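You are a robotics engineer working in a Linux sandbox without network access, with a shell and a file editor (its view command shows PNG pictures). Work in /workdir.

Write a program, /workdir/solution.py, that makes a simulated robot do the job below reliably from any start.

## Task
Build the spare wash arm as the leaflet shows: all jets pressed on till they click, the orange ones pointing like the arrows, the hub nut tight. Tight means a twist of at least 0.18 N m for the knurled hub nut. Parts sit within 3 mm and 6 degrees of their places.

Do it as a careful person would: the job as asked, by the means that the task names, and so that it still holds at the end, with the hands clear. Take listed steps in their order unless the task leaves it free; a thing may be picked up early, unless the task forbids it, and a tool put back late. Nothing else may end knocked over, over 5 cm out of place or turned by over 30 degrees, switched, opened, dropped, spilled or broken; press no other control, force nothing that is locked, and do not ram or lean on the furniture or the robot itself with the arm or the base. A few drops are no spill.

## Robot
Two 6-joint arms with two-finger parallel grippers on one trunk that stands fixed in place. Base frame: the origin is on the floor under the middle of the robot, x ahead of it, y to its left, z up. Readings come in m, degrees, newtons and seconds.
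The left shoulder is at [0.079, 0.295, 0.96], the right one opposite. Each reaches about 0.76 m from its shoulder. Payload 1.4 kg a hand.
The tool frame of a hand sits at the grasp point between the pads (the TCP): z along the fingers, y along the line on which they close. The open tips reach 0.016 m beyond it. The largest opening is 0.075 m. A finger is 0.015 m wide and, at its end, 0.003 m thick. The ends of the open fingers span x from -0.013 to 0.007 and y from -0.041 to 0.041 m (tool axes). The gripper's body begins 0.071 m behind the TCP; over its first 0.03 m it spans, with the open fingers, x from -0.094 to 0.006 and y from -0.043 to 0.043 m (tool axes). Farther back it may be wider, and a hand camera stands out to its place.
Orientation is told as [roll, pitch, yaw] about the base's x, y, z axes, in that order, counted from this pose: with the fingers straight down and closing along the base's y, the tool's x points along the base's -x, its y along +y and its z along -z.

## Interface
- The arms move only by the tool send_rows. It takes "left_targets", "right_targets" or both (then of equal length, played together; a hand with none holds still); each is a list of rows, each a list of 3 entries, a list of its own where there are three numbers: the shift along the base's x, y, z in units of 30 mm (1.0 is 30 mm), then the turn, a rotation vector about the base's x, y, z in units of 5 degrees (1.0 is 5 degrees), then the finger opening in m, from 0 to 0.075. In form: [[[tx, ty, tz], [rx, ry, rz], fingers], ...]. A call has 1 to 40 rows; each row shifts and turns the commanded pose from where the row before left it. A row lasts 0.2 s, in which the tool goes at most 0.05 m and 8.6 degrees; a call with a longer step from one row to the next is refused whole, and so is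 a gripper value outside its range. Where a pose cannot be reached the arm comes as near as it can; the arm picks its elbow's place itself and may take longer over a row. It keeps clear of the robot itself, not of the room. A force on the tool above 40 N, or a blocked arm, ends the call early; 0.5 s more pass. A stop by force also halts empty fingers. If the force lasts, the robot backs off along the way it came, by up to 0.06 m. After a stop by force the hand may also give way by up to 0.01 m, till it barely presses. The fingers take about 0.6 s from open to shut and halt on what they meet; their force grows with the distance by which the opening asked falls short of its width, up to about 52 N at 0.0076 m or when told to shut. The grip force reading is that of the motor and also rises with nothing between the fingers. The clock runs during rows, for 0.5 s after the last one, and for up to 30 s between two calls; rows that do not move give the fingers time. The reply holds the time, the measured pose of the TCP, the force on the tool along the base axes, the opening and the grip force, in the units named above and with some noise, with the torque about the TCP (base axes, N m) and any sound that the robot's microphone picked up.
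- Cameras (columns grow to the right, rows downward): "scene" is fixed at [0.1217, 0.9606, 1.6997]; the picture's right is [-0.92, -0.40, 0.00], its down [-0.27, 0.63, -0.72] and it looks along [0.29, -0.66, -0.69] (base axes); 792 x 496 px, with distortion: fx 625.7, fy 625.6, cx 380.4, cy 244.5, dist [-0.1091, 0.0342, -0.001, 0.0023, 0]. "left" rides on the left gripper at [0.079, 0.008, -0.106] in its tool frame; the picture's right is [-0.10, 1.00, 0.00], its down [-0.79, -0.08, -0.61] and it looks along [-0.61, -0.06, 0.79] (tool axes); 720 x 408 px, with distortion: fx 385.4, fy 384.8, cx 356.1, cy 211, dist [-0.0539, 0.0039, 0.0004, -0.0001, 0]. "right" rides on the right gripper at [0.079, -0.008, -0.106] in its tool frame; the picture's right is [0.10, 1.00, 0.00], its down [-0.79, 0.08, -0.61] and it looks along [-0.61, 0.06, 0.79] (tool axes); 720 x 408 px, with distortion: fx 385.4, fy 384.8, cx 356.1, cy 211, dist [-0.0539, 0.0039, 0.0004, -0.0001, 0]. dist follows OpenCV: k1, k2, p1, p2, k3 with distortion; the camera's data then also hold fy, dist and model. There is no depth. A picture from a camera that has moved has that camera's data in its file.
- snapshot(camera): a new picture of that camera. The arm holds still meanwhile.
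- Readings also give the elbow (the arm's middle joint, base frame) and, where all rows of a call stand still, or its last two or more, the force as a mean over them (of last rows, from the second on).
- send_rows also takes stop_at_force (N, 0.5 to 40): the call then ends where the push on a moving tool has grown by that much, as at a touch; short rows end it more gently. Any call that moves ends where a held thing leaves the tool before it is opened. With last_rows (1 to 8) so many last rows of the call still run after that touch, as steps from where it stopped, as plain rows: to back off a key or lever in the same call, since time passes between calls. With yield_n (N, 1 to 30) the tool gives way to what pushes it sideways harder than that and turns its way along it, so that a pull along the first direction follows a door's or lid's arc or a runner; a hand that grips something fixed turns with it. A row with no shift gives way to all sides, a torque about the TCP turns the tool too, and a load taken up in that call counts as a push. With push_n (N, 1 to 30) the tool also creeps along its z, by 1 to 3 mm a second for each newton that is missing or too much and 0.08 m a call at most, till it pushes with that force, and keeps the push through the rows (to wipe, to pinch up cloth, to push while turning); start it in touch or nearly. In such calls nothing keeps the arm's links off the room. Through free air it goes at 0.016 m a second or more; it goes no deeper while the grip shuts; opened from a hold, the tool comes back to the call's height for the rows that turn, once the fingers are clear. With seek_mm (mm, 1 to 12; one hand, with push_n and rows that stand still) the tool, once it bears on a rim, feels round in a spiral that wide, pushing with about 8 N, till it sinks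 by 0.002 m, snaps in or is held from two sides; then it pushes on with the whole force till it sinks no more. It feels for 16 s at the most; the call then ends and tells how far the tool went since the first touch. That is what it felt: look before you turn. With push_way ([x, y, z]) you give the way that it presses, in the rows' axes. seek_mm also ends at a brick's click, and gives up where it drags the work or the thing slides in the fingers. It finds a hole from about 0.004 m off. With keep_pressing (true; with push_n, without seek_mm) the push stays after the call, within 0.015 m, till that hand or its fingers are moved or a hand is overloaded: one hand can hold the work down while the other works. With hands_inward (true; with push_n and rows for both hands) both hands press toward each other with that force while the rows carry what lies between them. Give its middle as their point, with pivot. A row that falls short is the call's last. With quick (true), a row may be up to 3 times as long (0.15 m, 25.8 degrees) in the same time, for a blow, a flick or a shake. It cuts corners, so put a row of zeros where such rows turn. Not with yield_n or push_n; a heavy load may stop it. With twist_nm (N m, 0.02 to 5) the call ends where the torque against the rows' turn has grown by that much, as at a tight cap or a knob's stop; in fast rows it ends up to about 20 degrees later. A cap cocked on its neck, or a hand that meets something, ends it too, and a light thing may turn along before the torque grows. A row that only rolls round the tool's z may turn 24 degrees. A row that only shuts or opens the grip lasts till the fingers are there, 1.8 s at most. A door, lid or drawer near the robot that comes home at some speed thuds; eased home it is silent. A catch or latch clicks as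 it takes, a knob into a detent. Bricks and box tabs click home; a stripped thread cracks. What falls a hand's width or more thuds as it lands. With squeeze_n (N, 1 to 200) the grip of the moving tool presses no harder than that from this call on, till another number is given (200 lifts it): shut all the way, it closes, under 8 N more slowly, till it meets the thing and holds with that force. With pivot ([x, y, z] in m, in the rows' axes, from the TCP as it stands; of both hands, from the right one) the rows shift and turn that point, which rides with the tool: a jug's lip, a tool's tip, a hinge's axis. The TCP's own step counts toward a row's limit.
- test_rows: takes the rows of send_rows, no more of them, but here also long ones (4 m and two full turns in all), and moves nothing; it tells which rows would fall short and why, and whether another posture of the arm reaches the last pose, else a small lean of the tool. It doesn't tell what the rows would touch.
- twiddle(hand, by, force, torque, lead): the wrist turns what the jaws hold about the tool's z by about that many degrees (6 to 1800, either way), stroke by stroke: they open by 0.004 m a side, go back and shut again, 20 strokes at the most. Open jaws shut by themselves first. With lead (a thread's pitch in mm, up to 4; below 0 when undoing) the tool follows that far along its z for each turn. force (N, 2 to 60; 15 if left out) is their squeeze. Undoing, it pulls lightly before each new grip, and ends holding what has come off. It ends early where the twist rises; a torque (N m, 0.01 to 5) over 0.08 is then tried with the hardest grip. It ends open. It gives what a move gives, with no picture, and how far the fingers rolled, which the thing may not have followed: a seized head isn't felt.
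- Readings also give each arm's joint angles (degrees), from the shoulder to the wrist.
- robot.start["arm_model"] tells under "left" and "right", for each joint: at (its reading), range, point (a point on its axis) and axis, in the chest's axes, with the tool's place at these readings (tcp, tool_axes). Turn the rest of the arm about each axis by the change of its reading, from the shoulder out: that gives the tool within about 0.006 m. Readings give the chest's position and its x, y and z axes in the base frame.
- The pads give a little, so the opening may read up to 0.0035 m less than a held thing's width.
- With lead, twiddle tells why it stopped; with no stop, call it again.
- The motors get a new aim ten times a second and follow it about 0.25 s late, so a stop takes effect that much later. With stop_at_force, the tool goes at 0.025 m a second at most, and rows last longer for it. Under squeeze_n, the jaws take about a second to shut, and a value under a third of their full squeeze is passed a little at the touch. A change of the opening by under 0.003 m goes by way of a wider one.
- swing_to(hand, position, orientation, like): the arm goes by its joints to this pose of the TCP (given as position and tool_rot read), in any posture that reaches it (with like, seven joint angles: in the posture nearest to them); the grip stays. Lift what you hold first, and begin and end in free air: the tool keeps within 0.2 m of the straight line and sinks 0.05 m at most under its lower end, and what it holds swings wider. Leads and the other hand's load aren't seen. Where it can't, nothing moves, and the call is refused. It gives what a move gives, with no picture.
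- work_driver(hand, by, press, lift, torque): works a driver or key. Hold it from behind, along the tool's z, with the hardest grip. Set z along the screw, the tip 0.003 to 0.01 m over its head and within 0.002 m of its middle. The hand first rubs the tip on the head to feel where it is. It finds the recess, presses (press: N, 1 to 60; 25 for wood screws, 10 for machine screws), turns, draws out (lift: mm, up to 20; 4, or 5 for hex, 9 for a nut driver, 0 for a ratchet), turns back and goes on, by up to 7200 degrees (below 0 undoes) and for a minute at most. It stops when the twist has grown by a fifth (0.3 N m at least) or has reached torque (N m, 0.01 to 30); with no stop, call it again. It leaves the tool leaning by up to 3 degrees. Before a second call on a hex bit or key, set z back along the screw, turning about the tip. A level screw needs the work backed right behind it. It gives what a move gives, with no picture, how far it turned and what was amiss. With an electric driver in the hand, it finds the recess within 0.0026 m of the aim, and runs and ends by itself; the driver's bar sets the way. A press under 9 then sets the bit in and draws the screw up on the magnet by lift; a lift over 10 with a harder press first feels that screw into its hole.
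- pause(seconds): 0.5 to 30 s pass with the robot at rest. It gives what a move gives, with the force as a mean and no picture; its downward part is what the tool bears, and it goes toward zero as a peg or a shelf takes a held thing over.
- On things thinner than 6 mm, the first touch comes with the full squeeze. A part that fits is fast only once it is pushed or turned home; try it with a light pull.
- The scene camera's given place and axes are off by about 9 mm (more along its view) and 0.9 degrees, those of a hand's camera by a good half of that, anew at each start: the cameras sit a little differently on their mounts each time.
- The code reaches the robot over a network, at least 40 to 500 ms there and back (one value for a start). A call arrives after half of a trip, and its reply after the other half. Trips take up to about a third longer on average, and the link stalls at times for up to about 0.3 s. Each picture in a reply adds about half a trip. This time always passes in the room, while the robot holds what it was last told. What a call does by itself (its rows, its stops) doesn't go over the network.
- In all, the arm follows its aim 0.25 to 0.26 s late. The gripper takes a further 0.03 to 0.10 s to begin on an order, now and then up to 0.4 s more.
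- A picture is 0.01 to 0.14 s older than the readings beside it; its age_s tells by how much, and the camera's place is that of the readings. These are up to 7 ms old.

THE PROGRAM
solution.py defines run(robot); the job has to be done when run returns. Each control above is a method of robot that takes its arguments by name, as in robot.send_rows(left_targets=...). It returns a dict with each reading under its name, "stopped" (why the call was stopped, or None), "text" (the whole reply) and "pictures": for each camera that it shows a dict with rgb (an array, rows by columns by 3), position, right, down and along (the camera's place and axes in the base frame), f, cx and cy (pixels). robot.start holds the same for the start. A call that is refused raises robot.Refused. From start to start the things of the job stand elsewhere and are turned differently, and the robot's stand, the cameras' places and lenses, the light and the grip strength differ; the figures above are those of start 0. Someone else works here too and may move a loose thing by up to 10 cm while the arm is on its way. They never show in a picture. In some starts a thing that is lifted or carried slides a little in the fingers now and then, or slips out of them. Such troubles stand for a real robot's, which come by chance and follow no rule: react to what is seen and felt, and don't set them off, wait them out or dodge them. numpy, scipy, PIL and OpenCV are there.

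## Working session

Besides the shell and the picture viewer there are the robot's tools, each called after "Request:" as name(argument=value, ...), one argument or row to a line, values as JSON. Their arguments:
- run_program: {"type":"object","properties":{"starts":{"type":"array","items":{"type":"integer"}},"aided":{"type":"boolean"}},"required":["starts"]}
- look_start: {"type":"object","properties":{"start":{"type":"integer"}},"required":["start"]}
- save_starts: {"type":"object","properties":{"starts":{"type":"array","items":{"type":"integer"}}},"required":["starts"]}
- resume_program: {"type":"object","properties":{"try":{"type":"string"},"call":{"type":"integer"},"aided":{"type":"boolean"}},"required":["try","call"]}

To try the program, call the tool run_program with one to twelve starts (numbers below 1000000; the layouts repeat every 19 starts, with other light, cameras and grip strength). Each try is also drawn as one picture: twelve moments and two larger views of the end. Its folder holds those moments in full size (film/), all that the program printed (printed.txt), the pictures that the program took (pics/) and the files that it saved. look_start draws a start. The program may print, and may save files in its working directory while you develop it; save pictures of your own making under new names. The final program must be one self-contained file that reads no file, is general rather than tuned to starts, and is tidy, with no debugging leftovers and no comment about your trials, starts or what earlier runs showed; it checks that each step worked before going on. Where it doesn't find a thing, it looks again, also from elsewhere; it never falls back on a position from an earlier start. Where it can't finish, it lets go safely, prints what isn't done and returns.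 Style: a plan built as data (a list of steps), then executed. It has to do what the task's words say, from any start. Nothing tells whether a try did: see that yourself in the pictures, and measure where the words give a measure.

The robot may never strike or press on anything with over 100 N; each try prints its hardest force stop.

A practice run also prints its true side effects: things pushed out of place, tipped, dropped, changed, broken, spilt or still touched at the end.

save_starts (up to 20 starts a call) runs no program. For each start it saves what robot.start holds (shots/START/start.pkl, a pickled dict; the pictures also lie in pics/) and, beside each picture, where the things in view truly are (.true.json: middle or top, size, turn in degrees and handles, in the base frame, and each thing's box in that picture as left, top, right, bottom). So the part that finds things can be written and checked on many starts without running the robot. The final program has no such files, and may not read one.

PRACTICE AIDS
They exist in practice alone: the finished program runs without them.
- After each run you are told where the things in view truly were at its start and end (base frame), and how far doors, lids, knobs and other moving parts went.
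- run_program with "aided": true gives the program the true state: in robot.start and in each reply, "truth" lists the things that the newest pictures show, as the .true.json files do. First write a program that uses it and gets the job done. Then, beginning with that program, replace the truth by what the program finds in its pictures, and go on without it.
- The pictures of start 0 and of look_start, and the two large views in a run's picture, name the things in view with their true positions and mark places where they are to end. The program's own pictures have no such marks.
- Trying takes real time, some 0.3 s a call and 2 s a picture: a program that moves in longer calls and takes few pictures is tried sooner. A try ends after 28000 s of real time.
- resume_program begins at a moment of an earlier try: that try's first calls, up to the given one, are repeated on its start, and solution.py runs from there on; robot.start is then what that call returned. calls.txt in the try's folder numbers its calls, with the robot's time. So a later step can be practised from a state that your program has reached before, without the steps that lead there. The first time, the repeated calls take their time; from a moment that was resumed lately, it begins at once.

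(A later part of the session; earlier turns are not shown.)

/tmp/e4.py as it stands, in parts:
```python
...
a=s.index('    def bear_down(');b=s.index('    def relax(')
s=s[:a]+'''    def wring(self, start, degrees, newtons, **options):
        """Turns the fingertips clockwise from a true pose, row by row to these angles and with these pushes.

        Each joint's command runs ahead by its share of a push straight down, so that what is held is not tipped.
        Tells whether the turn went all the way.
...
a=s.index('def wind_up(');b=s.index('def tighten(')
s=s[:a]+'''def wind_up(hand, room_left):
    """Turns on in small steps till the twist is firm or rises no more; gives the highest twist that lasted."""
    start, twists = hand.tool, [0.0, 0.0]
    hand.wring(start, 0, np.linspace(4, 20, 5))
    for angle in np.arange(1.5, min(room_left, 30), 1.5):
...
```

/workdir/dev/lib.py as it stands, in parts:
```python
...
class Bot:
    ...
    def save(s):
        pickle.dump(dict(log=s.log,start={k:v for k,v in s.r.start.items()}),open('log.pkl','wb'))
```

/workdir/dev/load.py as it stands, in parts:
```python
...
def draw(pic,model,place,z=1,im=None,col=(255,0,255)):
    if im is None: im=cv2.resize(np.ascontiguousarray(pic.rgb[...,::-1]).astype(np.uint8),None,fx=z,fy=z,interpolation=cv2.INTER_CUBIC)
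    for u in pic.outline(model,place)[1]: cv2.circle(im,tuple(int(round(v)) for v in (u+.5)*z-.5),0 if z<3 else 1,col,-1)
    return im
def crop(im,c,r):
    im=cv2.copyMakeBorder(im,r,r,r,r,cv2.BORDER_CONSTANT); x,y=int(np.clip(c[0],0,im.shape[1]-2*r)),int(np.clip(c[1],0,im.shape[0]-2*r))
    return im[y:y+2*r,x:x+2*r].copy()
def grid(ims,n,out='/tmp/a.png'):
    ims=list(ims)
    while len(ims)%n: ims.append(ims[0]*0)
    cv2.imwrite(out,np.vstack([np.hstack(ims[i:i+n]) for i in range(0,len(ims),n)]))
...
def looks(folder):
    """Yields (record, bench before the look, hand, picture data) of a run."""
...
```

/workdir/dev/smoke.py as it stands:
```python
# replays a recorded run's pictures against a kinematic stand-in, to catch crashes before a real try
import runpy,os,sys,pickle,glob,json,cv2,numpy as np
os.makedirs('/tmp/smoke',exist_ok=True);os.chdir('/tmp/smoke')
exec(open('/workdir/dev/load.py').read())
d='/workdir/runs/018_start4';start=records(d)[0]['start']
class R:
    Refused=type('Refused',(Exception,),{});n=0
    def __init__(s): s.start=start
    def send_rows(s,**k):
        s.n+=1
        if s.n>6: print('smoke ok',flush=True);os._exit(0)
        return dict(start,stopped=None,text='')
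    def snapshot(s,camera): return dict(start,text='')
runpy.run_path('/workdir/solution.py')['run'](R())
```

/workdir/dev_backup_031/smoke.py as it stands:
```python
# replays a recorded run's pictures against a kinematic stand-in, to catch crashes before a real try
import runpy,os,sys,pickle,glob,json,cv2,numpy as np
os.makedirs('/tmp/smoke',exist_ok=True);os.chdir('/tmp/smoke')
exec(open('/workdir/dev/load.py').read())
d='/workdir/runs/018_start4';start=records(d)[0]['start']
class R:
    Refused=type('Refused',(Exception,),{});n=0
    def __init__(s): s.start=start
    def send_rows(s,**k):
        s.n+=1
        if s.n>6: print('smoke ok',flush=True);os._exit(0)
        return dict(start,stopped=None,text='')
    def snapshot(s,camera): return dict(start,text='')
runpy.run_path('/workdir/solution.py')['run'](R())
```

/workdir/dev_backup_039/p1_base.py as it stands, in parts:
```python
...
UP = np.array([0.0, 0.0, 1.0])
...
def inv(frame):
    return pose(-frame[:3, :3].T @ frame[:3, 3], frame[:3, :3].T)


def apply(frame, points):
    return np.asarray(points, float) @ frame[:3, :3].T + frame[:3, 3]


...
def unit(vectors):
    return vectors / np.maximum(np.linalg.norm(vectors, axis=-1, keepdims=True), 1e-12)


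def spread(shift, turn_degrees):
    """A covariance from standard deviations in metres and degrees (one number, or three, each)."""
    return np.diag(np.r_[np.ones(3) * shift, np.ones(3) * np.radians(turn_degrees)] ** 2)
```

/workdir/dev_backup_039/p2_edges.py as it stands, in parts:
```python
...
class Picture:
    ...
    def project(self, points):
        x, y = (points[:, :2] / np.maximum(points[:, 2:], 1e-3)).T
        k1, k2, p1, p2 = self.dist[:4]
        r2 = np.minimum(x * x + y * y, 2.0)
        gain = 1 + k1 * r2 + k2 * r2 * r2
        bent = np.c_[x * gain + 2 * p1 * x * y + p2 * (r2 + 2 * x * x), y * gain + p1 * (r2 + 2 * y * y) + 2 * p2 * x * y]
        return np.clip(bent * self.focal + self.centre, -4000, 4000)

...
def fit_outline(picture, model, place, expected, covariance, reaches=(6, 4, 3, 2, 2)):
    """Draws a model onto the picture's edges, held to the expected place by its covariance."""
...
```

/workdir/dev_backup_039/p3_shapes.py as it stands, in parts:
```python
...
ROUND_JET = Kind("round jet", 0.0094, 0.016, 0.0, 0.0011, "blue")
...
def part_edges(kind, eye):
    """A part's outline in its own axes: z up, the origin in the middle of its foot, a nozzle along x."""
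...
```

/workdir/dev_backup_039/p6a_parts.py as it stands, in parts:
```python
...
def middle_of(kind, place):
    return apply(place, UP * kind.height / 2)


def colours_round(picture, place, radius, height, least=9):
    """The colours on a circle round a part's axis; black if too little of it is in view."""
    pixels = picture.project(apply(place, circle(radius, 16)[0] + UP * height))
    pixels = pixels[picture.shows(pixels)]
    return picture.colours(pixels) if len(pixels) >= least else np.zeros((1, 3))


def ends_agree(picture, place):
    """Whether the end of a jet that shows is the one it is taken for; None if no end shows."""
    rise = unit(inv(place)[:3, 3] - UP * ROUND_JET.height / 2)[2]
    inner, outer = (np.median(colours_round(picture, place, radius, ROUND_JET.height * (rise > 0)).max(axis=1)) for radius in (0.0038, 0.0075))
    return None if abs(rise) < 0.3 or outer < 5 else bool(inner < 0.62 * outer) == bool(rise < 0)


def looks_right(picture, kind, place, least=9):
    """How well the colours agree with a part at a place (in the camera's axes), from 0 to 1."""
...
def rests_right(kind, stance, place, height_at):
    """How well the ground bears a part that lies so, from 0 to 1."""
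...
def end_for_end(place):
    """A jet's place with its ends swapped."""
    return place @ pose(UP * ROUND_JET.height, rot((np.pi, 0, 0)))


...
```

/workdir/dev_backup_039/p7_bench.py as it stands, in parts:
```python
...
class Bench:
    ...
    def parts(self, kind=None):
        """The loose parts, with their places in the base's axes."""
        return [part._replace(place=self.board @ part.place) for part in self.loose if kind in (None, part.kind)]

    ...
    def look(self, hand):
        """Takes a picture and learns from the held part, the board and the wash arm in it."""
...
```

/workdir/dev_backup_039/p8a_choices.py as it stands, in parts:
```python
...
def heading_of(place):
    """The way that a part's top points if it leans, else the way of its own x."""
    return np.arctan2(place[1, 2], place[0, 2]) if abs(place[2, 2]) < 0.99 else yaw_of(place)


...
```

```bash
cd /workdir; python - <<'E'
from PIL import Image
d='runs/040_start209014/pics/'
n=['064_left','072_left','076_left','079_left','082_left','085_left']
W=Image.new('RGB',(1440,408*3))
for i,k in enumerate(n): W.paste(Image.open(d+k+'.png'),((i%2)*720,(i//2)*408))
W.save('/tmp/a.png')
E
cat dev/harness.py; cat dev/p9a_main.py
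```

```text
exec(open('/workdir/dev/load.py').read())
import traceback
_run=run;LOG=open('log.txt','w');G={}
def log(*a,**k): print(*a,file=LOG,flush=True,**k)
class Spy:
    def __init__(s,robot): s.robot=robot;s.start=robot.start;s.Refused=robot.Refused;s.T=[];s.n=0;s.pics=0;s.t=0
    def __getattr__(s,name):
        f=getattr(s.robot,name)
        def g(**k):
            r=f(**k);s.n+=1;s.t=r.get('time_s',s.t)
            if name=='snapshot': s.T=r.get('truth') or [];s.pics+=1
            ex=[l for l in r['text'].split('\n') if l and not l.startswith(('left_','right_','chest','time_s','truth')) and 'joints allow' not in l]
            if ex and name!='snapshot': log('      >',s.n,' | '.join(ex)[:300])
            return r
        return g
MM=np.r_[[1e3]*3,[57.3]*3]
def overlay(tag):
    b,h,p=G['bench'],G.get('hand'),G.get('pic')
    if p is None: return
    c=p.clear.copy();p.clear[:]=1;im=draw(p,b.model('wash'),inv(p.camera)@b.wash,2);draw(p,board_edges,inv(p.camera)@b.board,2,im)
    for q in b.parts(): draw(p,partial(part_edges,q.kind),inv(p.camera)@q.place,2,im,(255,255,0))
    if G.get('load'): draw(p,partial(part_edges,G['load'].kind),inv(h.mount)@G['load'].place,2,im,(0,255,0))
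    p.clear=c;cv2.imwrite(f'o{G["spy"].n:04d}_{tag}.jpg',im)
def wrapf(owner,name,before=None,after=None):
    f=owner[name] if isinstance(owner,dict) else getattr(owner,name)
    def g(*a,**k):
        before and before(*a,**k);r=f(*a,**k);after and after(r,*a,**k);return r
    owner.__setitem__(name,g) if isinstance(owner,dict) else setattr(owner,name,g)
_g=globals()
def pp(part): return f'{part.kind.name} {part.stance} {part.score:.2f} {part.place[:3,3]*1e3} h{np.degrees(heading_of(part.place)):.0f}'
def ax(a): return f'y{np.degrees(tool_yaw(a)):.0f} t{np.degrees(np.arcsin(-a[2,0])):.0f}'
def tr(kind,near=None):
    T=G['spy'].T;W=[t for t in T if 'wash arm' in t['name']];out=[]
    for t in T:
        if W and kind.name.split()[-1] in t['name'] and kind.name.split()[0] in t['name']:
            c=apply(inv(flat_pose(*W[0]['centre'][:2],0.748,np.radians(W[0]['yaw']))),t['centre'])
            if abs(c[1])<0.02 and abs(c[0])<0.2: out.append(f"[{c[0]*1e3:.1f} {c[1]*1e3:.1f} {c[2]*1e3:.0f}] y{t['yaw']-W[0]['yaw']:.0f} T{t['tilt']}")
    return out
ST=open('states.pkl','wb')
def keep(**k): pickle.dump(k,ST);ST.flush()
def after_look(r,b,h):
    G.update(pic=r,hand=h,load=h.load);s=G['spy'];keep(what='look',n=s.n,k=s.pics,side=h.side,state=G['before'],truth=s.T,caller=[f.name for f in traceback.extract_stack() if f.name not in('g','<lambda>','after_look')][-3:])
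    f=G.get('fitting')
    if f and h.load and f.hand is h and np.linalg.norm(f.offset()[:2])<0.02: log('      look',s.n,f.offset()*MM,'true',[t for t in tr(f.kind) if abs(float(t[1:].split()[0])-f.seat[0,3]*1e3)<15])
wrapf(Bench,'look',lambda b,h:G.update(before=dump(b)),after_look)
wrapf(Fitting,'__init__',after=lambda r,f,*a:G.update(fitting=f))
def after_send(r,h,*a,**k):
    f=G.get('fitting')
    if f and h.load and f.hand is h and np.linalg.norm(f.offset()[:2])<0.02: log('        ',G['spy'].n,[x.name for x in traceback.extract_stack() if x.name in('trim','line','lean_on','relax','go','bear_down')],f.offset()*MM,'F',np.array(h.reply[h.side+'_ft_force']))
wrapf(Hand,'send',after=after_send)
JL=open('joints.pkl','wb')
def b_send(h,aims,**k): G['js']=dict(side=h.side,before=h.joints.copy(),aim0=h.linkage.inverse(h.aim),aims=h.linkage.inverse(np.array(aims)),opt=k,caller=[x.name for x in traceback.extract_stack() if x.name not in('g','<lambda>','b_send')][-4:],load=h.load and h.load.kind.name)
def a_send(r,h,aims,**k):
    pickle.dump(dict(G['js'],n=G['spy'].n,whole=r,after=h.joints.copy(),F=h.reply[h.side+'_ft_force'],T=h.reply[h.side+'_wrist_torque'],target=G.pop('target',None)),JL);JL.flush()
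    if 'stroke' in G['js']['caller'] or 'wind_up' in G['js']['caller']: log('      st',G['spy'].n,G['js']['caller'][-1],'push',h.push,'twist',h.twist,'roll',round(np.degrees(h.joints[5]),1),'aim',round(np.degrees(h.linkage.inverse(h.aim)[5]),1))
wrapf(Hand,'send',b_send,a_send)
wrapf(Hand,'lead',lambda h,path,free=True:G.update(target=(np.array(path[-1]),free)))
wrapf(Bench,'fit',after=lambda r,b,h,p,n:r.support<0.75 and r.count>25 and log('      fit',G['spy'].n,n,round(r.support,2),r.count,round(r.strain,1)))
wrapf(Bench,'inspect',after=lambda r,b,p,k,s,*a:log('    inspect',G['spy'].n,k.name,None if r is None else r*MM,round(s[2,3]*1e3,1),tr(k)))
wrapf(_g,'pick',lambda b,m,p:log('  pick',G['spy'].n,m.hand.side,pp(p),f'cost {m.cost:.1f}',ax(m.tool),'->',ax(m.end_axes),m.spot is not None and m.spot*1e3),lambda r,b,m,p:log('    width',m.hand.width))
wrapf(_g,'settle',after=lambda r,*a,**k:r>0.0016 and log('    settle',round(r*1e3,1)))
wrapf(_g,'slide_wash',lambda b,s:log('  slide',G['spy'].n,b.wash[:3,3]*1e3,'->',s[:3,3]*1e3),lambda r,b,s:log('    now',gap(s,b.wash)*MM))
wrapf(_g,'look_at',lambda b,h,p,*a:log('    look_at',h.side,p*1e3))
wrapf(_g,'make_room',lambda b,p:log('  make_room',G['spy'].n,pp(p)))
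wrapf(_g,'look_closely',after=lambda r,b,p:log('    ends',G['spy'].n,pp(p),'->',pp(r)))
wrapf(Fitting,'line_up',after=lambda r,f,**k:log('    lined',G['spy'].n,f.offset()*MM,'inhand',gap(f.hand.load.grasped,f.hand.load.place)*MM))
wrapf(Fitting,'press',after=lambda r,f,*a:log('    pressed',r,(f.hand.tool@f.hand.load.place-f.bench.wash@f.seat)[:3,3]*1e3,ax(f.hand.tool),round(f.offset()[5]*57.3,1),'F',f.hand.push))
wrapf(_g,'wind_up',after=lambda r,*a:log('    wind',r))
_attempt=attempt
def attempt(robot,action,*a):
    try: action(*a)
    except (Trouble,robot.Refused) as e:
        log('  TROUBLE',G['spy'].n,e);print(G['spy'].n,e);overlay('trouble');return False
    return True
wrapf(_g,'carry_out',lambda r,b,s:(G.update(bench=b,fitting=None),keep(what='step',n=G['spy'].n,name=s.name,state=dump(b)),log(f'{s.name} [{G["spy"].n} calls {G["spy"].t:.0f}s cpu {time.process_time():.0f}]')),lambda r,ro,b,s:'look' in s.name and log(*[pp(p) for p in b.parts()],sep='\n'))
def run(robot):
    G['spy']=spy=Spy(robot);t0=time.time();first=None;opt=eval(open('/workdir/dev/options.py').read())
    if robot.start['time_s']>1:
        R=records(glob.glob(f"/workdir/runs/{opt['resume'][0]}*")[0]);r=[r for r in R if r['what']=='step' and r['n']==opt['resume'][1]][-1]
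        spy.start=R[0]['start'];spy.n=r['n'];first=r['name']
    keep(what='start',start=spy.start,resumed=bool(first));bench=Bench(spy);plan=make_plan(bench)
    if opt.get('inject'): exec(open('/workdir/dev/inject.py').read(),globals())
    if first: restore(bench,r['state']);plan=plan[[s.name for s in plan].index(first):]
    for step in plan[:opt.get('steps',99)]:
        if not carry_out(spy,bench,step): print('NOT DONE',step.name);attempt(spy,clear_hands,bench);break
    print('end',spy.n,'calls',spy.pics,'pics',round(time.time()-t0),'s real',round(time.process_time()),'cpu; votes',round(bench.arrow_votes))


# ---------------------------------------------------------------- the plan

Step = namedtuple("Step", "name action arguments", defaults=((),))
TRIES = 8


def make_plan(bench):
    """The leaflet's steps in their order, with what has to come before them."""
    plan = [Step(f"look round with the {hand.side} hand", survey, (hand,)) for hand in bench.hands]
    plan.append(Step("bring the pegs within reach", reach_pegs))
    for kind, pegs in ((ROUND_JET, INNER_PEGS), (DRIVE_JET, OUTER_PEGS)):
        plan += [Step(f"press on {kind.name} {number}", fit_part, (kind, along, DECK)) for number, along in enumerate(pegs, 1)]
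    plan.append(Step("bring the hub within reach", reach_hub))
    height = DECK
    for kind in (SLIP_RING, COLLAR, SEAL, NUT):
        plan.append(Step(f"put on the {kind.name}", fit_part, (kind, 0.0, height)))
        height += kind.height
    plan.append(Step("tighten the hub nut", tighten, (height - NUT.height,)))
    plan.append(Step("take the hands away", clear_hands))
    return plan


def attempt(robot, action, *arguments):
    """Tells whether an action went through."""
    try:
        action(*arguments)
    except (Trouble, robot.Refused, np.linalg.LinAlgError) as trouble:
        print(f"  {trouble}")
        return False
    return True


def carry_out(robot, bench, step):
    for number in range(TRIES):
        bench.retries = number
        if attempt(robot, step.action, bench, *step.arguments):
            return True
        for _ in range(3):
            if attempt(robot, recover, bench):
                break
    return False


def run(robot):
    bench = Bench(robot)
    plan = make_plan(bench)
    for number, step in enumerate(plan):
        print(step.name)
        if not carry_out(robot, bench, step):
            attempt(robot, clear_hands, bench)
            print("Not done: " + "; ".join(step.name for step in plan[number:]))
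            return
    print("The wash arm is built.")
```

View /tmp/a.png

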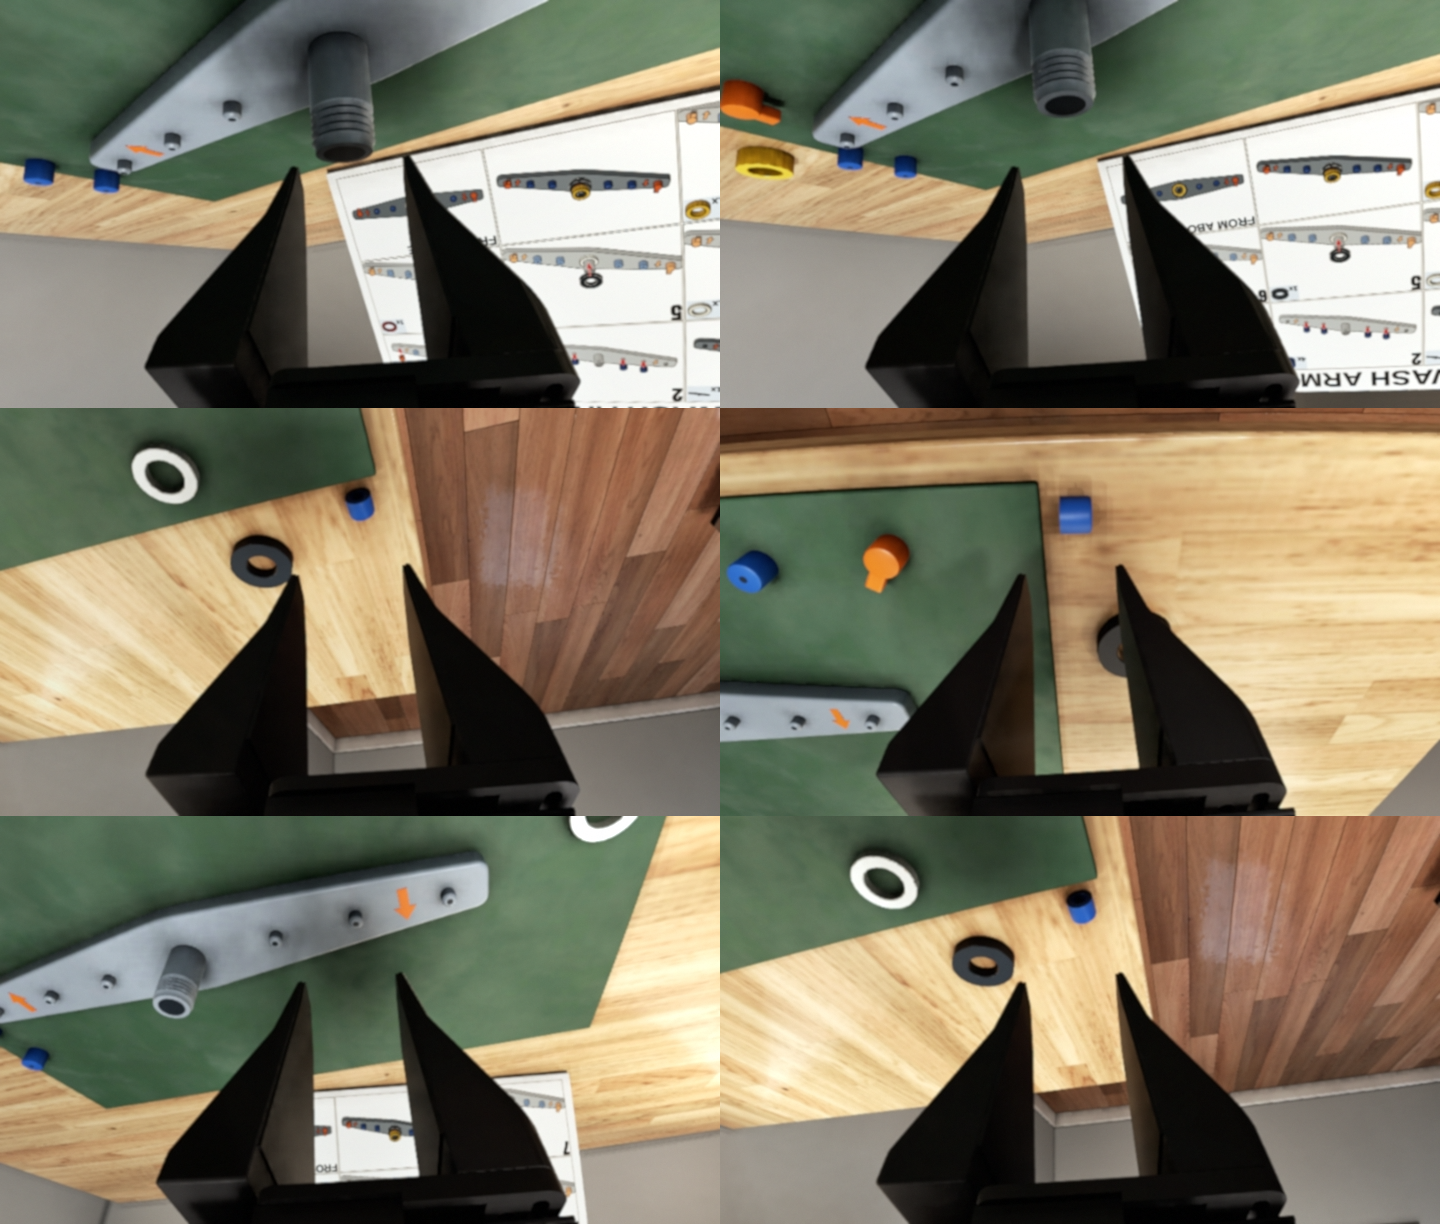

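```bash
cd /workdir; echo "exec(open('/workdir/dev/harness.py').read())" > solution.py; echo "dict(steps=4)" > dev/options.py; python dev/smoke.py | tail -3
```

```text
smoke ok
```

Request:
run_program(
  starts=[209014],
  aided=true,
)

```text
start 209014: the program ran to its end; ended at 239 s after 113 calls; force stops 0; side effects: none; picture: runs/041_start209014/film.png
truly, at the start (base frame, m): drive jet middle [0.437, 0.244, 0.756], turned 56.0 degrees; slip ring middle [0.526, 0.185, 0.752], turned -14.0 degrees; bearing collar middle [0.509, 0.385, 0.746], turned 1.0 degrees; hub seal middle [0.421, 0.02, 0.752], turned 71.0 degrees; round jet middle [0.439, 0.167, 0.756], turned 1.0 degrees; round jet middle [0.416, 0.349, 0.749], turned -1.0 degrees; round jet middle [0.635, -0.2, 0.756], turned -161.0 degrees; round jet middle [0.591, -0.209, 0.756], turned -147.0 degrees; drive jet middle [0.51, -0.163, 0.756], turned 81.0 degrees; knurled hub nut middle [0.556, -0.287, 0.748], turned -78.0 degrees; green work board middle [0.58, 0.05, 0.744], turned -90.0 degrees; spare wash arm middle [0.615, 0.05, 0.778], turned -90.0 degrees
truly, at the end (base frame, m): drive jet middle [0.437, 0.244, 0.756], turned 56.0 degrees; slip ring middle [0.531, 0.289, 0.752], turned -3.0 degrees; bearing collar middle [0.509, 0.385, 0.746], turned 1.0 degrees; hub seal middle [0.421, 0.02, 0.752], turned 71.0 degrees; round jet middle [0.439, 0.167, 0.756], turned 1.0 degrees; round jet middle [0.416, 0.349, 0.749], turned -1.0 degrees; round jet middle [0.635, -0.2, 0.756], turned -161.0 degrees; round jet middle [0.591, -0.209, 0.756], turned -147.0 degrees; drive jet middle [0.51, -0.163, 0.756], turned 81.0 degrees; knurled hub nut middle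 [0.556, -0.287, 0.748], turned -78.0 degrees
62 the round jet does not lie as noted
69 the round jet does not lie as noted
76 the round jet does not lie as noted
83 the round jet does not lie as noted
90 the round jet does not lie as noted
97 the round jet does not lie as noted
104 the round jet does not lie as noted
111 the round jet does not lie as noted
NOT DONE press on round jet 1
end 113 calls 44 pics 164 s real 34 cpu; votes 6427
```

```bash
cd /workdir; cp dev_backup_039/solution_039.py solution.py; grep -A30 "press on round jet 1" runs/041_start209014/log.txt | cut -c1-220| head -40; python dev/t64.py 041 round 59 62 66 69 76
```

```text
press on round jet 1 [58 calls 98s cpu 13]
    ends 60 round jet lying 0.80 [429.48 334.39 753.53] h87 -> round jet lying 0.70 [421.58 342.38 753.83] h2
  pick 60 left round jet lying 0.70 [421.58 342.38 753.83] h2 cost 49.2 y2 t-0 -> y80 t-0 [474.49 303.55 752.48]
  TROUBLE 62 the round jet does not lie as noted
    inspect 65 round jet None 16.0 []
    inspect 65 round jet None 19.2 []
    inspect 65 round jet None 22.4 []
    inspect 65 round jet None 24.0 []
    ends 67 round jet lying 0.80 [430.34 351.25 753.22] h-92 -> round jet lying 0.70 [421.99 342.28 753.13] h2
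  pick 67 left round jet lying 0.70 [421.99 342.28 753.13] h2 cost 50.3 y2 t30 -> y80 t5 [474.96 303.61 751.86]
      fit 69 wash 0.67 142 1.9
  TROUBLE 69 the round jet does not lie as noted
    inspect 72 round jet None 16.0 []
    inspect 72 round jet None 19.2 []
    inspect 72 round jet None 22.4 []
    inspect 72 round jet None 24.0 []
    ends 74 round jet lying 0.72 [430.42 334.8  752.28] h90 -> round jet lying 0.69 [422.15 342.05 752.42] h2
  pick 74 left round jet lying 0.69 [422.15 342.05 752.42] h2 cost 52.2 y2 t-0 -> y80 t-0 [475.06 303.62 751.13]
  TROUBLE 76 the round jet does not lie as noted
    inspect 79 round jet None 16.0 []
    inspect 79 round jet None 19.2 []
    inspect 79 round jet None 22.4 []
    inspect 79 round jet None 24.0 []
    ends 81 round jet lying 0.81 [430.11 335.18 752.63] h88 -> round jet lying 0.69 [438.42 342.59 752.52] h-178
  pick 81 left round jet lying 0.69 [438.42 342.59 752.52] h-178 cost 11.7 y2 t35 -> y80 t-30 [475.35 303.51 751.22]
      fit 83 wash 0.65 139 1.5
  TROUBLE 83 the round jet does not lie as noted
    inspect 86 round jet None 16.0 []
    inspect 86 round jet None 19.2 []
    inspect 86 round jet None 22.4 []
    inspect 86 round jet None 24.0 []
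60 ['relay', 'look_closely'] 
    lying 0.80 [429.79 342.47 753.66] lean 91 h87 x[-0.   -0.01 -1.  ] 
    lying 0.70 [429.6  342.74 753.83] lean 90 h-178 x[ 0.  0. -1.] 
    {'centre': [0.416, 0.349, 0.749], 'yaw': -1.0, 'tilt': 90, 'size': [0.019, 0.019, 0.016]} [ -0.18  -7.77   8.89 -94.54  -0.4   -0.52]
62 ['pick', 'aim_again'] 
    lying 0.70 [429.71 342.78 753.24] lean 90 h2 x[ 0.  0. -1.] 
    lying 0.80 [429.74 343.31 753.22] lean 91 h-92 x[ 0.    0.01 -1.  ] 
    {'centre': [0.416, 0.349, 0.749], 'yaw': -1.0, 'tilt': 90, 'size': [0.019, 0.019, 0.016]} [-0.09  8.51  8.55 93.57  0.68  0.57]
67 ['relay', 'look_closely'] 
    lying 0.80 [430.11 343.27 753.19] lean 91 h-92 x[ 0.    0.01 -1.  ] 
    lying 0.70 [430.   342.78 753.08] lean 90 h-177 x[ 0.01  0.   -1.  ] 
    {'centre': [0.416, 0.349, 0.749], 'yaw': -1.0, 'tilt': 90, 'size': [0.019, 0.019, 0.016]} [ 0.05  7.88  7.91 85.79 -0.25  0.96]
69 ['pick', 'aim_again'] 
    lying 0.70 [430.02 342.62 752.31] lean 90 h3 x[ 0.01  0.   -1.  ] 
    lying 0.72 [430.57 342.81 752.13] lean 91 h-91 x[ 0.    0.01 -1.  ] 
    {'centre': [0.416, 0.349, 0.749], 'yaw': -1.0, 'tilt': 90, 'size': [0.019, 0.019, 0.016]} [ 0.12  8.16  8.98 93.04  0.72  0.08]
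74 ['relay', 'look_closely'] 
    lying 0.72 [430.47 342.82 752.37] lean 90 h90 x[ 0.    0.01 -1.  ] 
    lying 0.69 [430.17 342.53 752.35] lean 90 h-178 x[ 0.01  0.   -1.  ] 
    {'centre': [0.416, 0.349, 0.749], 'yaw': -1.0, 'tilt': 90, 'size': [0.019, 0.019, 0.016]} [ -0.04  -7.7    8.08 -92.68   0.69  -0.05]
76 ['pick', 'aim_again'] 
    lying 0.69 [430.35 342.3  752.54] lean 90 h2 x[ 0.01  0.   -1.  ] 
    lying 0.81 [430.3  343.21 752.46] lean 91 h-92 x[ 0.    0.02 -1.  ] 
    {'centre': [0.416, 0.349, 0.749], 'yaw': -1.0, 'tilt': 90, 'size': [0.019, 0.019, 0.016]} [-0.05  8.89  8.51 93.72  1.04  0.43]
```

View /tmp/a.png

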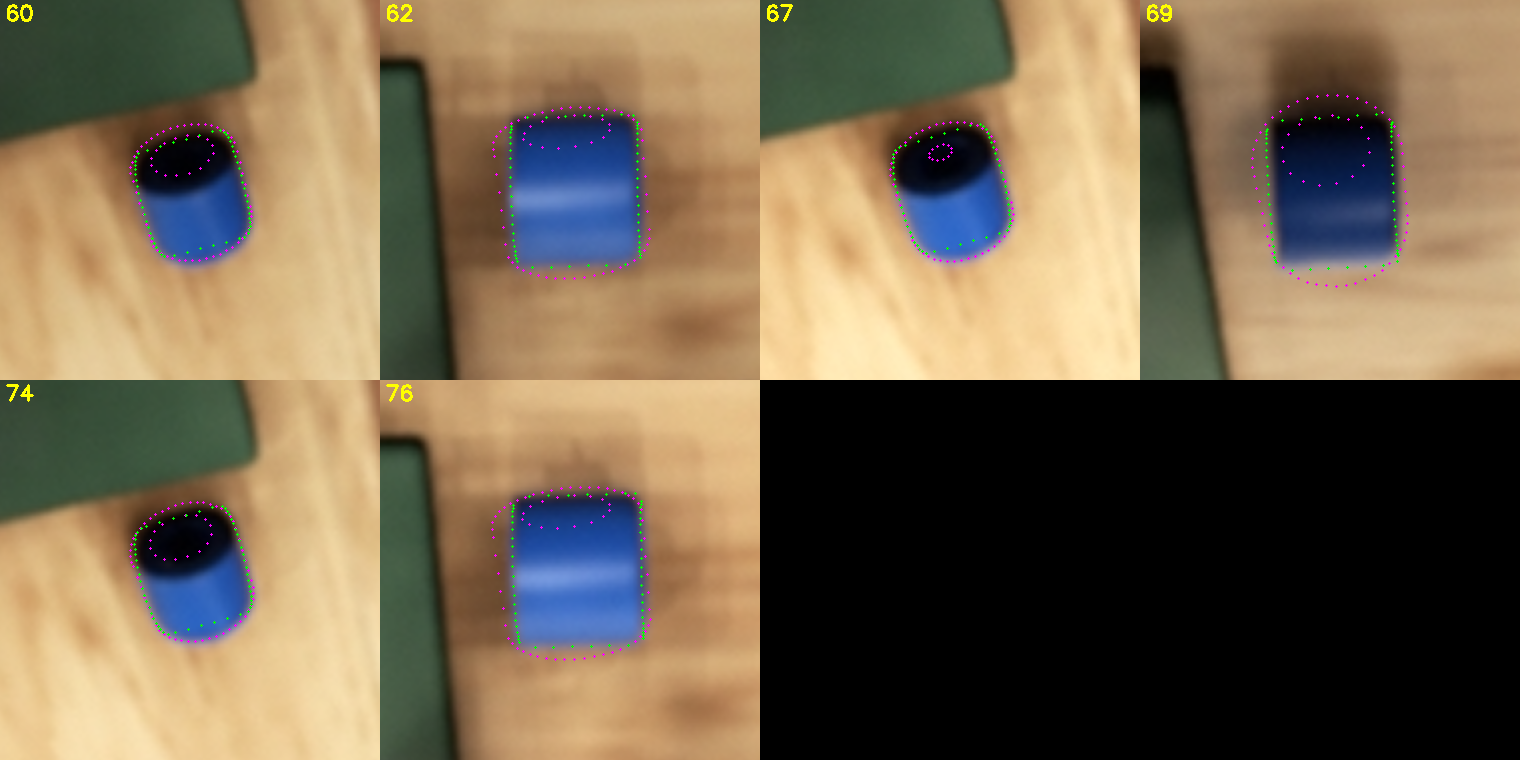

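```bash
cd /workdir/dev; cat > t70.py <<'E'
exec(open('/workdir/dev/load.py').read())
ims=[]
for r,get in looks(glob.glob('/workdir/runs/041*')[0]):
    if 'look_closely' not in r['caller'] or r['n']>75: continue
    b,h=get();p=b.look(h);kind=ROUND_JET
    part=min(b.parts(kind),key=lambda q:np.linalg.norm(p.project(apply(inv(p.camera),q.place[:3,3][None]))[0]-(356,110)))
    for pl in (part.place,end_for_end(part.place)):
        g=inv(p.camera)@pl
        fit=fit_outline(p,partial(part_edges,kind),g,g,spread(0.003,(12,1,0.1)),(5,3,2,2))
        rise = unit(inv(fit.place)[:3, 3] - UP * ROUND_JET.height / 2)[2]
        io=[np.median(colours_round(p, fit.place, radius, ROUND_JET.height * (rise > 0)).max(axis=1)) for radius in (0.0038, 0.0075)]
        print(r['n'],round(np.degrees(heading_of(pl))),fit.support,fit.count,len(part_edges(kind,inv(fit.place)[:3,3])),fit.strain,looks_right(p,kind,fit.place),ends_agree(p,fit.place),rise,io,rests_right(kind,'lying',p.camera@fit.place,b.height_at))
    im=draw(p,lambda e:part_edges(kind,e)[:1],g,4)
    c=p.project(apply(inv(p.camera),middle_of(kind,part.place)[None]))[0]*4
    ims.append(((crop(im,c,120)/255.)**0.4*255).astype(np.uint8))
grid(ims,4)
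E
python t70.py; cat p3_shapes.py | sed -n 1,120p; grep -n "def view_pose" -A22 p8*.py
```

```text
29 0 0.0 0 68 0.0 0.0 None 0.9722185293770099 [np.float64(0.0), np.float64(0.0)] 1.0
29 0 0.0 0 72 0.0 0.0 None -0.9722185293770099 [np.float64(0.0), np.float64(0.0)] 1.0
60 87 0.7105033397979784 72 72 1.5558945646943187 1.0 True -0.5894253360595766 [np.float32(8.706674), np.float32(25.329382)] 0.75
60 -93 0.7480957065996373 68 68 1.5783761694162444 0.8 False 0.5865970850001017 [np.float32(8.756382), np.float32(25.75745)] 0.75
67 -92 0.757504625467471 68 68 1.4423246273401529 0.8 False 0.6267139109163637 [np.float32(14.443359), np.float32(28.531006)] 0.75
67 88 0.715408468199288 72 72 1.4084361090671649 1.0 True -0.6284304015567312 [np.float32(14.463024), np.float32(28.927368)] 0.75
74 90 0.7310145458167064 72 72 1.30207984852366 1.0 True -0.6405075659669325 [np.float32(11.7268715), np.float32(25.831675)] 1.0
74 -90 0.7621734894027181 68 68 1.2954517852017107 0.8 False 0.6409054976641516 [np.float32(11.591131), np.float32(25.407314)] 1.0


# ---------------------------------------------------------------- the things and their outlines

# Each kind of loose part: outer radius, height, radius of its bore, rounding of its rims, tone.
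Kind = namedtuple("Kind", "name radius height bore bevel tone")
ROUND_JET = Kind("round jet", 0.0094, 0.016, 0.0, 0.0011, "blue")
DRIVE_JET = Kind("drive jet", 0.0095, 0.016, 0.0, 0.0012, "orange")
SLIP_RING = Kind("slip ring", 0.020, 0.008, 0.0125, 0.0005, "white")
COLLAR = Kind("bearing collar", 0.026, 0.012, 0.0125, 0.0005, "black")
SEAL = Kind("hub seal", 0.0185, 0.008, 0.0125, 0.0015, "red")
NUT = Kind("hub nut", 0.0208, 0.016, 0.0125, 0.0005, "yellow")
STOCK = {NUT: 1, COLLAR: 1, SEAL: 1, SLIP_RING: 1, ROUND_JET: 4, DRIVE_JET: 2}
JET_DOT, JET_DOT_TOP, JET_SOCKET = 0.002, 0.0168, 0.0055
NOZZLE_LOW, NOZZLE_HIGH = np.array([0.006, -0.0045, 0.008]), np.array([0.0198, 0.0045, 0.0151])

# The wash arm's own axes: x along it, z up, the origin under its hub.
DECK, PEG_TOP, HUB_TOP = 0.016, 0.024, 0.060
PEG_RADIUS, HUB_RADIUS = 0.005, 0.012
INNER_PEGS, OUTER_PEGS, ARROW_X = (-0.118, -0.065, 0.065, 0.118), (-0.175, 0.175), 0.149
WASH_CORNERS = np.array([(0.2, -0.015), (0.2, 0.015), (0, 0.033), (-0.2, 0.015), (-0.2, -0.015), (0, -0.033)])
ARROW = np.array([(3.0, -11.2), (3.0, 1.7), (7.5, 1.7), (0, 12.1), (-7.5, 1.7), (-3.0, 1.7), (-3.0, -11.2)]) / 1000

# The board's own axes: x along it, the origin in the middle of its top.
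BOARD_HALF, BOARD_THICKNESS = np.array([0.28, 0.18]), 0.008
BOARD_CORNERS = BOARD_HALF * [(1, -1), (1, 1), (-1, 1), (-1, -1)]
TABLE_HEIGHT = 0.75  # a common one; the pictures tell the true height

# A finger in the tool's axes, y counted outward from its pad: its outer front edge, its pad's rim, its back and its root.
FINGER_OUTER = np.array([(5.4, 3.1, 16), (6.6, 7.3, -12.8), (6.6, 18.6, -40), (7, 25, -58)]) / 1000
FINGER_PAD = np.array([(5.4, 0.4, 16), (-6, 0.4, 16), (-20, 0.4, 0), (-37, 0.4, -28), (-58, 0.4, -58)]) / 1000
FINGER_BACK = np.array([(-6, 3.1, 16), (-20, 5.5, 0), (-37, 13, -28), (-58, 25, -58)]) / 1000
FINGER_ROOT = np.array([(x, y, z) for x in (9, -60) for y in (-45, 27) for z in (-59, -75)]) / 1000
TIP, WIDEST = 0.016, 0.075

WASH_OUTLINE = polygon(WASH_CORNERS, 0.004, margin=0.008)
BOARD_OUTLINE = polygon(BOARD_CORNERS, 0.008, margin=0.004)
NOZZLE_OUTLINE = polygon([(NOZZLE_LOW[0], NOZZLE_LOW[1]), (NOZZLE_HIGH[0], NOZZLE_LOW[1]),
                          (NOZZLE_HIGH[0], NOZZLE_HIGH[1]), (NOZZLE_LOW[0], NOZZLE_HIGH[1])], 0.001, margin=0.0007)
SLOT = pose((0.02, 0, 0.0115), rot((0, np.pi / 2, 0)))
SLOT_EDGES = moved_edges(flat_edges(polygon(np.array([(1, -3), (1, 3), (-1, 3), (-1, -3)]) / 1000, 0.0005, 0.0003), 0, "dark"), SLOT)


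def ground(board, points, margin=0.0):
    """The height of the board or the table under some points."""
    on_board = np.all(np.abs(apply(inv(board), points)[..., :2]) < BOARD_HALF + margin, axis=-1)
    return board[2, 3] - np.where(on_board, 0, BOARD_THICKNESS)


def blade_width(along):
    """Half the wash arm's width at a place along it."""
    return 0.033 - 0.09 * np.abs(along)


def finger_points(points, side, opening):
    return points * (1, side, 1) + (0, side * opening / 2, 0)


def finger_edges(opening):
    rows = []
    for side in (-1, 1):
        outer, pad = finger_points(FINGER_OUTER, side, opening), finger_points(FINGER_PAD, side, opening)
        lines = [(a, b, (0, side, 0)) for a, b in zip(outer[:2], outer[1:3])]
        lines += [(a, b, (0, -side, 0)) for a, b in zip(pad[:3], pad[1:4])]
        for a, b, outward in lines:
            share = np.linspace(0, 1, int(np.linalg.norm(b - a) / 0.0018) + 2)[1:-1]
            rows.append(edge(a + np.outer(share, b - a), outward, unit(b - a), "dark"))
        rows.append(edge(pad[0] + np.outer((0.4, 0.5, 0.6), outer[0] - pad[0]), UP, (0, 1, 0), "dark", 3))
    return np.vstack(rows)


def finger_hulls(opening):
    """Groups of points whose hulls cover the fingers."""
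    tip = np.vstack([FINGER_OUTER[:2], FINGER_PAD[:3], FINGER_BACK[:2]])
    shank = np.vstack([FINGER_OUTER[1:], FINGER_PAD[2:], FINGER_BACK[1:]])
    return [finger_points(points, side, opening) for side in (-1, 1) for points in (tip, shank, FINGER_ROOT)]


def crosses_nozzle(points, eye):
    ray = eye - points
    ends = (np.array([NOZZLE_LOW - 0.0006, NOZZLE_HIGH + 0.0006])[:, None] - points) / np.where(np.abs(ray) < 1e-9, 1e-9, ray)
    return ends.min(axis=0).max(axis=1) < ends.max(axis=0).min(axis=1)


def nozzle_edges(eye):
    rows = [prism_edges(NOZZLE_OUTLINE, NOZZLE_LOW[2], NOZZLE_HIGH[2], 0.0007, eye, "orange")]
    for side in (-1, 1):
        corner = np.array([NOZZLE_HIGH[0], side * NOZZLE_HIGH[1], 0])
        if (eye[0] > corner[0]) != (side * eye[1] > NOZZLE_HIGH[1]):
            heights = np.linspace(NOZZLE_LOW[2] + 0.001, NOZZLE_HIGH[2] - 0.001, 5)
            rows.append(edge(corner - (0.0003, side * 0.0003, 0) + np.outer(heights, UP), (1, side, 0), UP, "orange"))
    rows = np.vstack(rows)
    behind = rows[:, :3] + 0.05 * unit(rows[:, :3] - eye)
    rows = rows[~hidden(behind, eye, 0, DRIVE_JET.radius + 0.0006, -0.0006, DRIVE_JET.height + 0.0006)]
    return np.vstack([rows, SLOT_EDGES]) if unit(eye - SLOT[:3, 3])[0] > 0.4 else rows


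def bore_edges(kind, eye):
    """The rims of a ring's bore, as far as they stand against what is seen through it."""
    points, normals = circle(kind.bore, 40)
    rows = prism_edges((points, -normals), 0, kind.height, kind.bevel / 2, eye, kind.tone)
    ray = eye - rows[:, :3]
    other_end = np.where(rows[:, 2] > kind.height / 2, 0, kind.height)
    crossing = rows[:, :2] + ray[:, :2] * ((other_end - rows[:, 2]) / np.where(ray[:, 2] == 0, 1e-9, ray[:, 2]))[:, None]
    rows[(rows[:, 2] > kind.height / 2) != (eye[2] > 0), 10] = 0.3
    return rows[np.linalg.norm(crossing, axis=1) < kind.bore - 0.0005]


def with_bright_face(kind, rows):
    """A pale ring's walls lie in shade, so the rims of its face count for more than the rest of its outline."""
    points, normals = circle(kind.bore, 40)
    rims = [flat_edges(shape, kind.height, kind.tone) for shape in (circle(kind.radius, 64), (points, -normals))]
    rows[:, 10] *= 0.5
    return np.vstack([rows[rows[:, 2] < kind.height - 0.001]] + rims)


def part_edges(kind, eye):
    """A part's outline in its own axes: z up, the origin in the middle of its foot, a nozzle along x."""
    shape = circle(kind.radius, 64 if kind.bore else 44)
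    rows = np.vstack([prism_edges(shape, 0, kind.height, kind.bevel, eye, kind.tone),
p8_ways.py:120:def view_pose(hand, point, distance, lowest, ways=(-UP,)):
p8_ways.py-121-    """A reachable pose from which the camera sees a point in the free part of its picture, looking about one of these ways."""
p8_ways.py-122-    sight = hand.mount[:3, :3] @ unit(np.array([0, -0.3, 1]))
p8_ways.py-123-    tools = poses(AXES, point - AXES @ (hand.mount[:3, 3] + distance * sight)).reshape(-1, 4, 4)
p8_ways.py-124-    slant = np.arccos((tools[:, :3, :3] @ sight @ unit(np.array(ways)).T).max(axis=1))
p8_ways.py-125-    turn = np.abs(wrap(np.arctan2(-tools[:, 0, 1], tools[:, 1, 1]) - np.arctan2(*(point - hand.linkage.foot)[1::-1]) / 2))
p8_ways.py-126-    cost = 30 * shortfall(hand, tools) + 100 * np.maximum(lowest - tools[:, 2, 3], 0) + np.maximum(slant, 0.2) + 0.4 * turn / len(ways)
p8_ways.py-127-    return raised(hand, tools[np.argmin(cost)], lowest)
```

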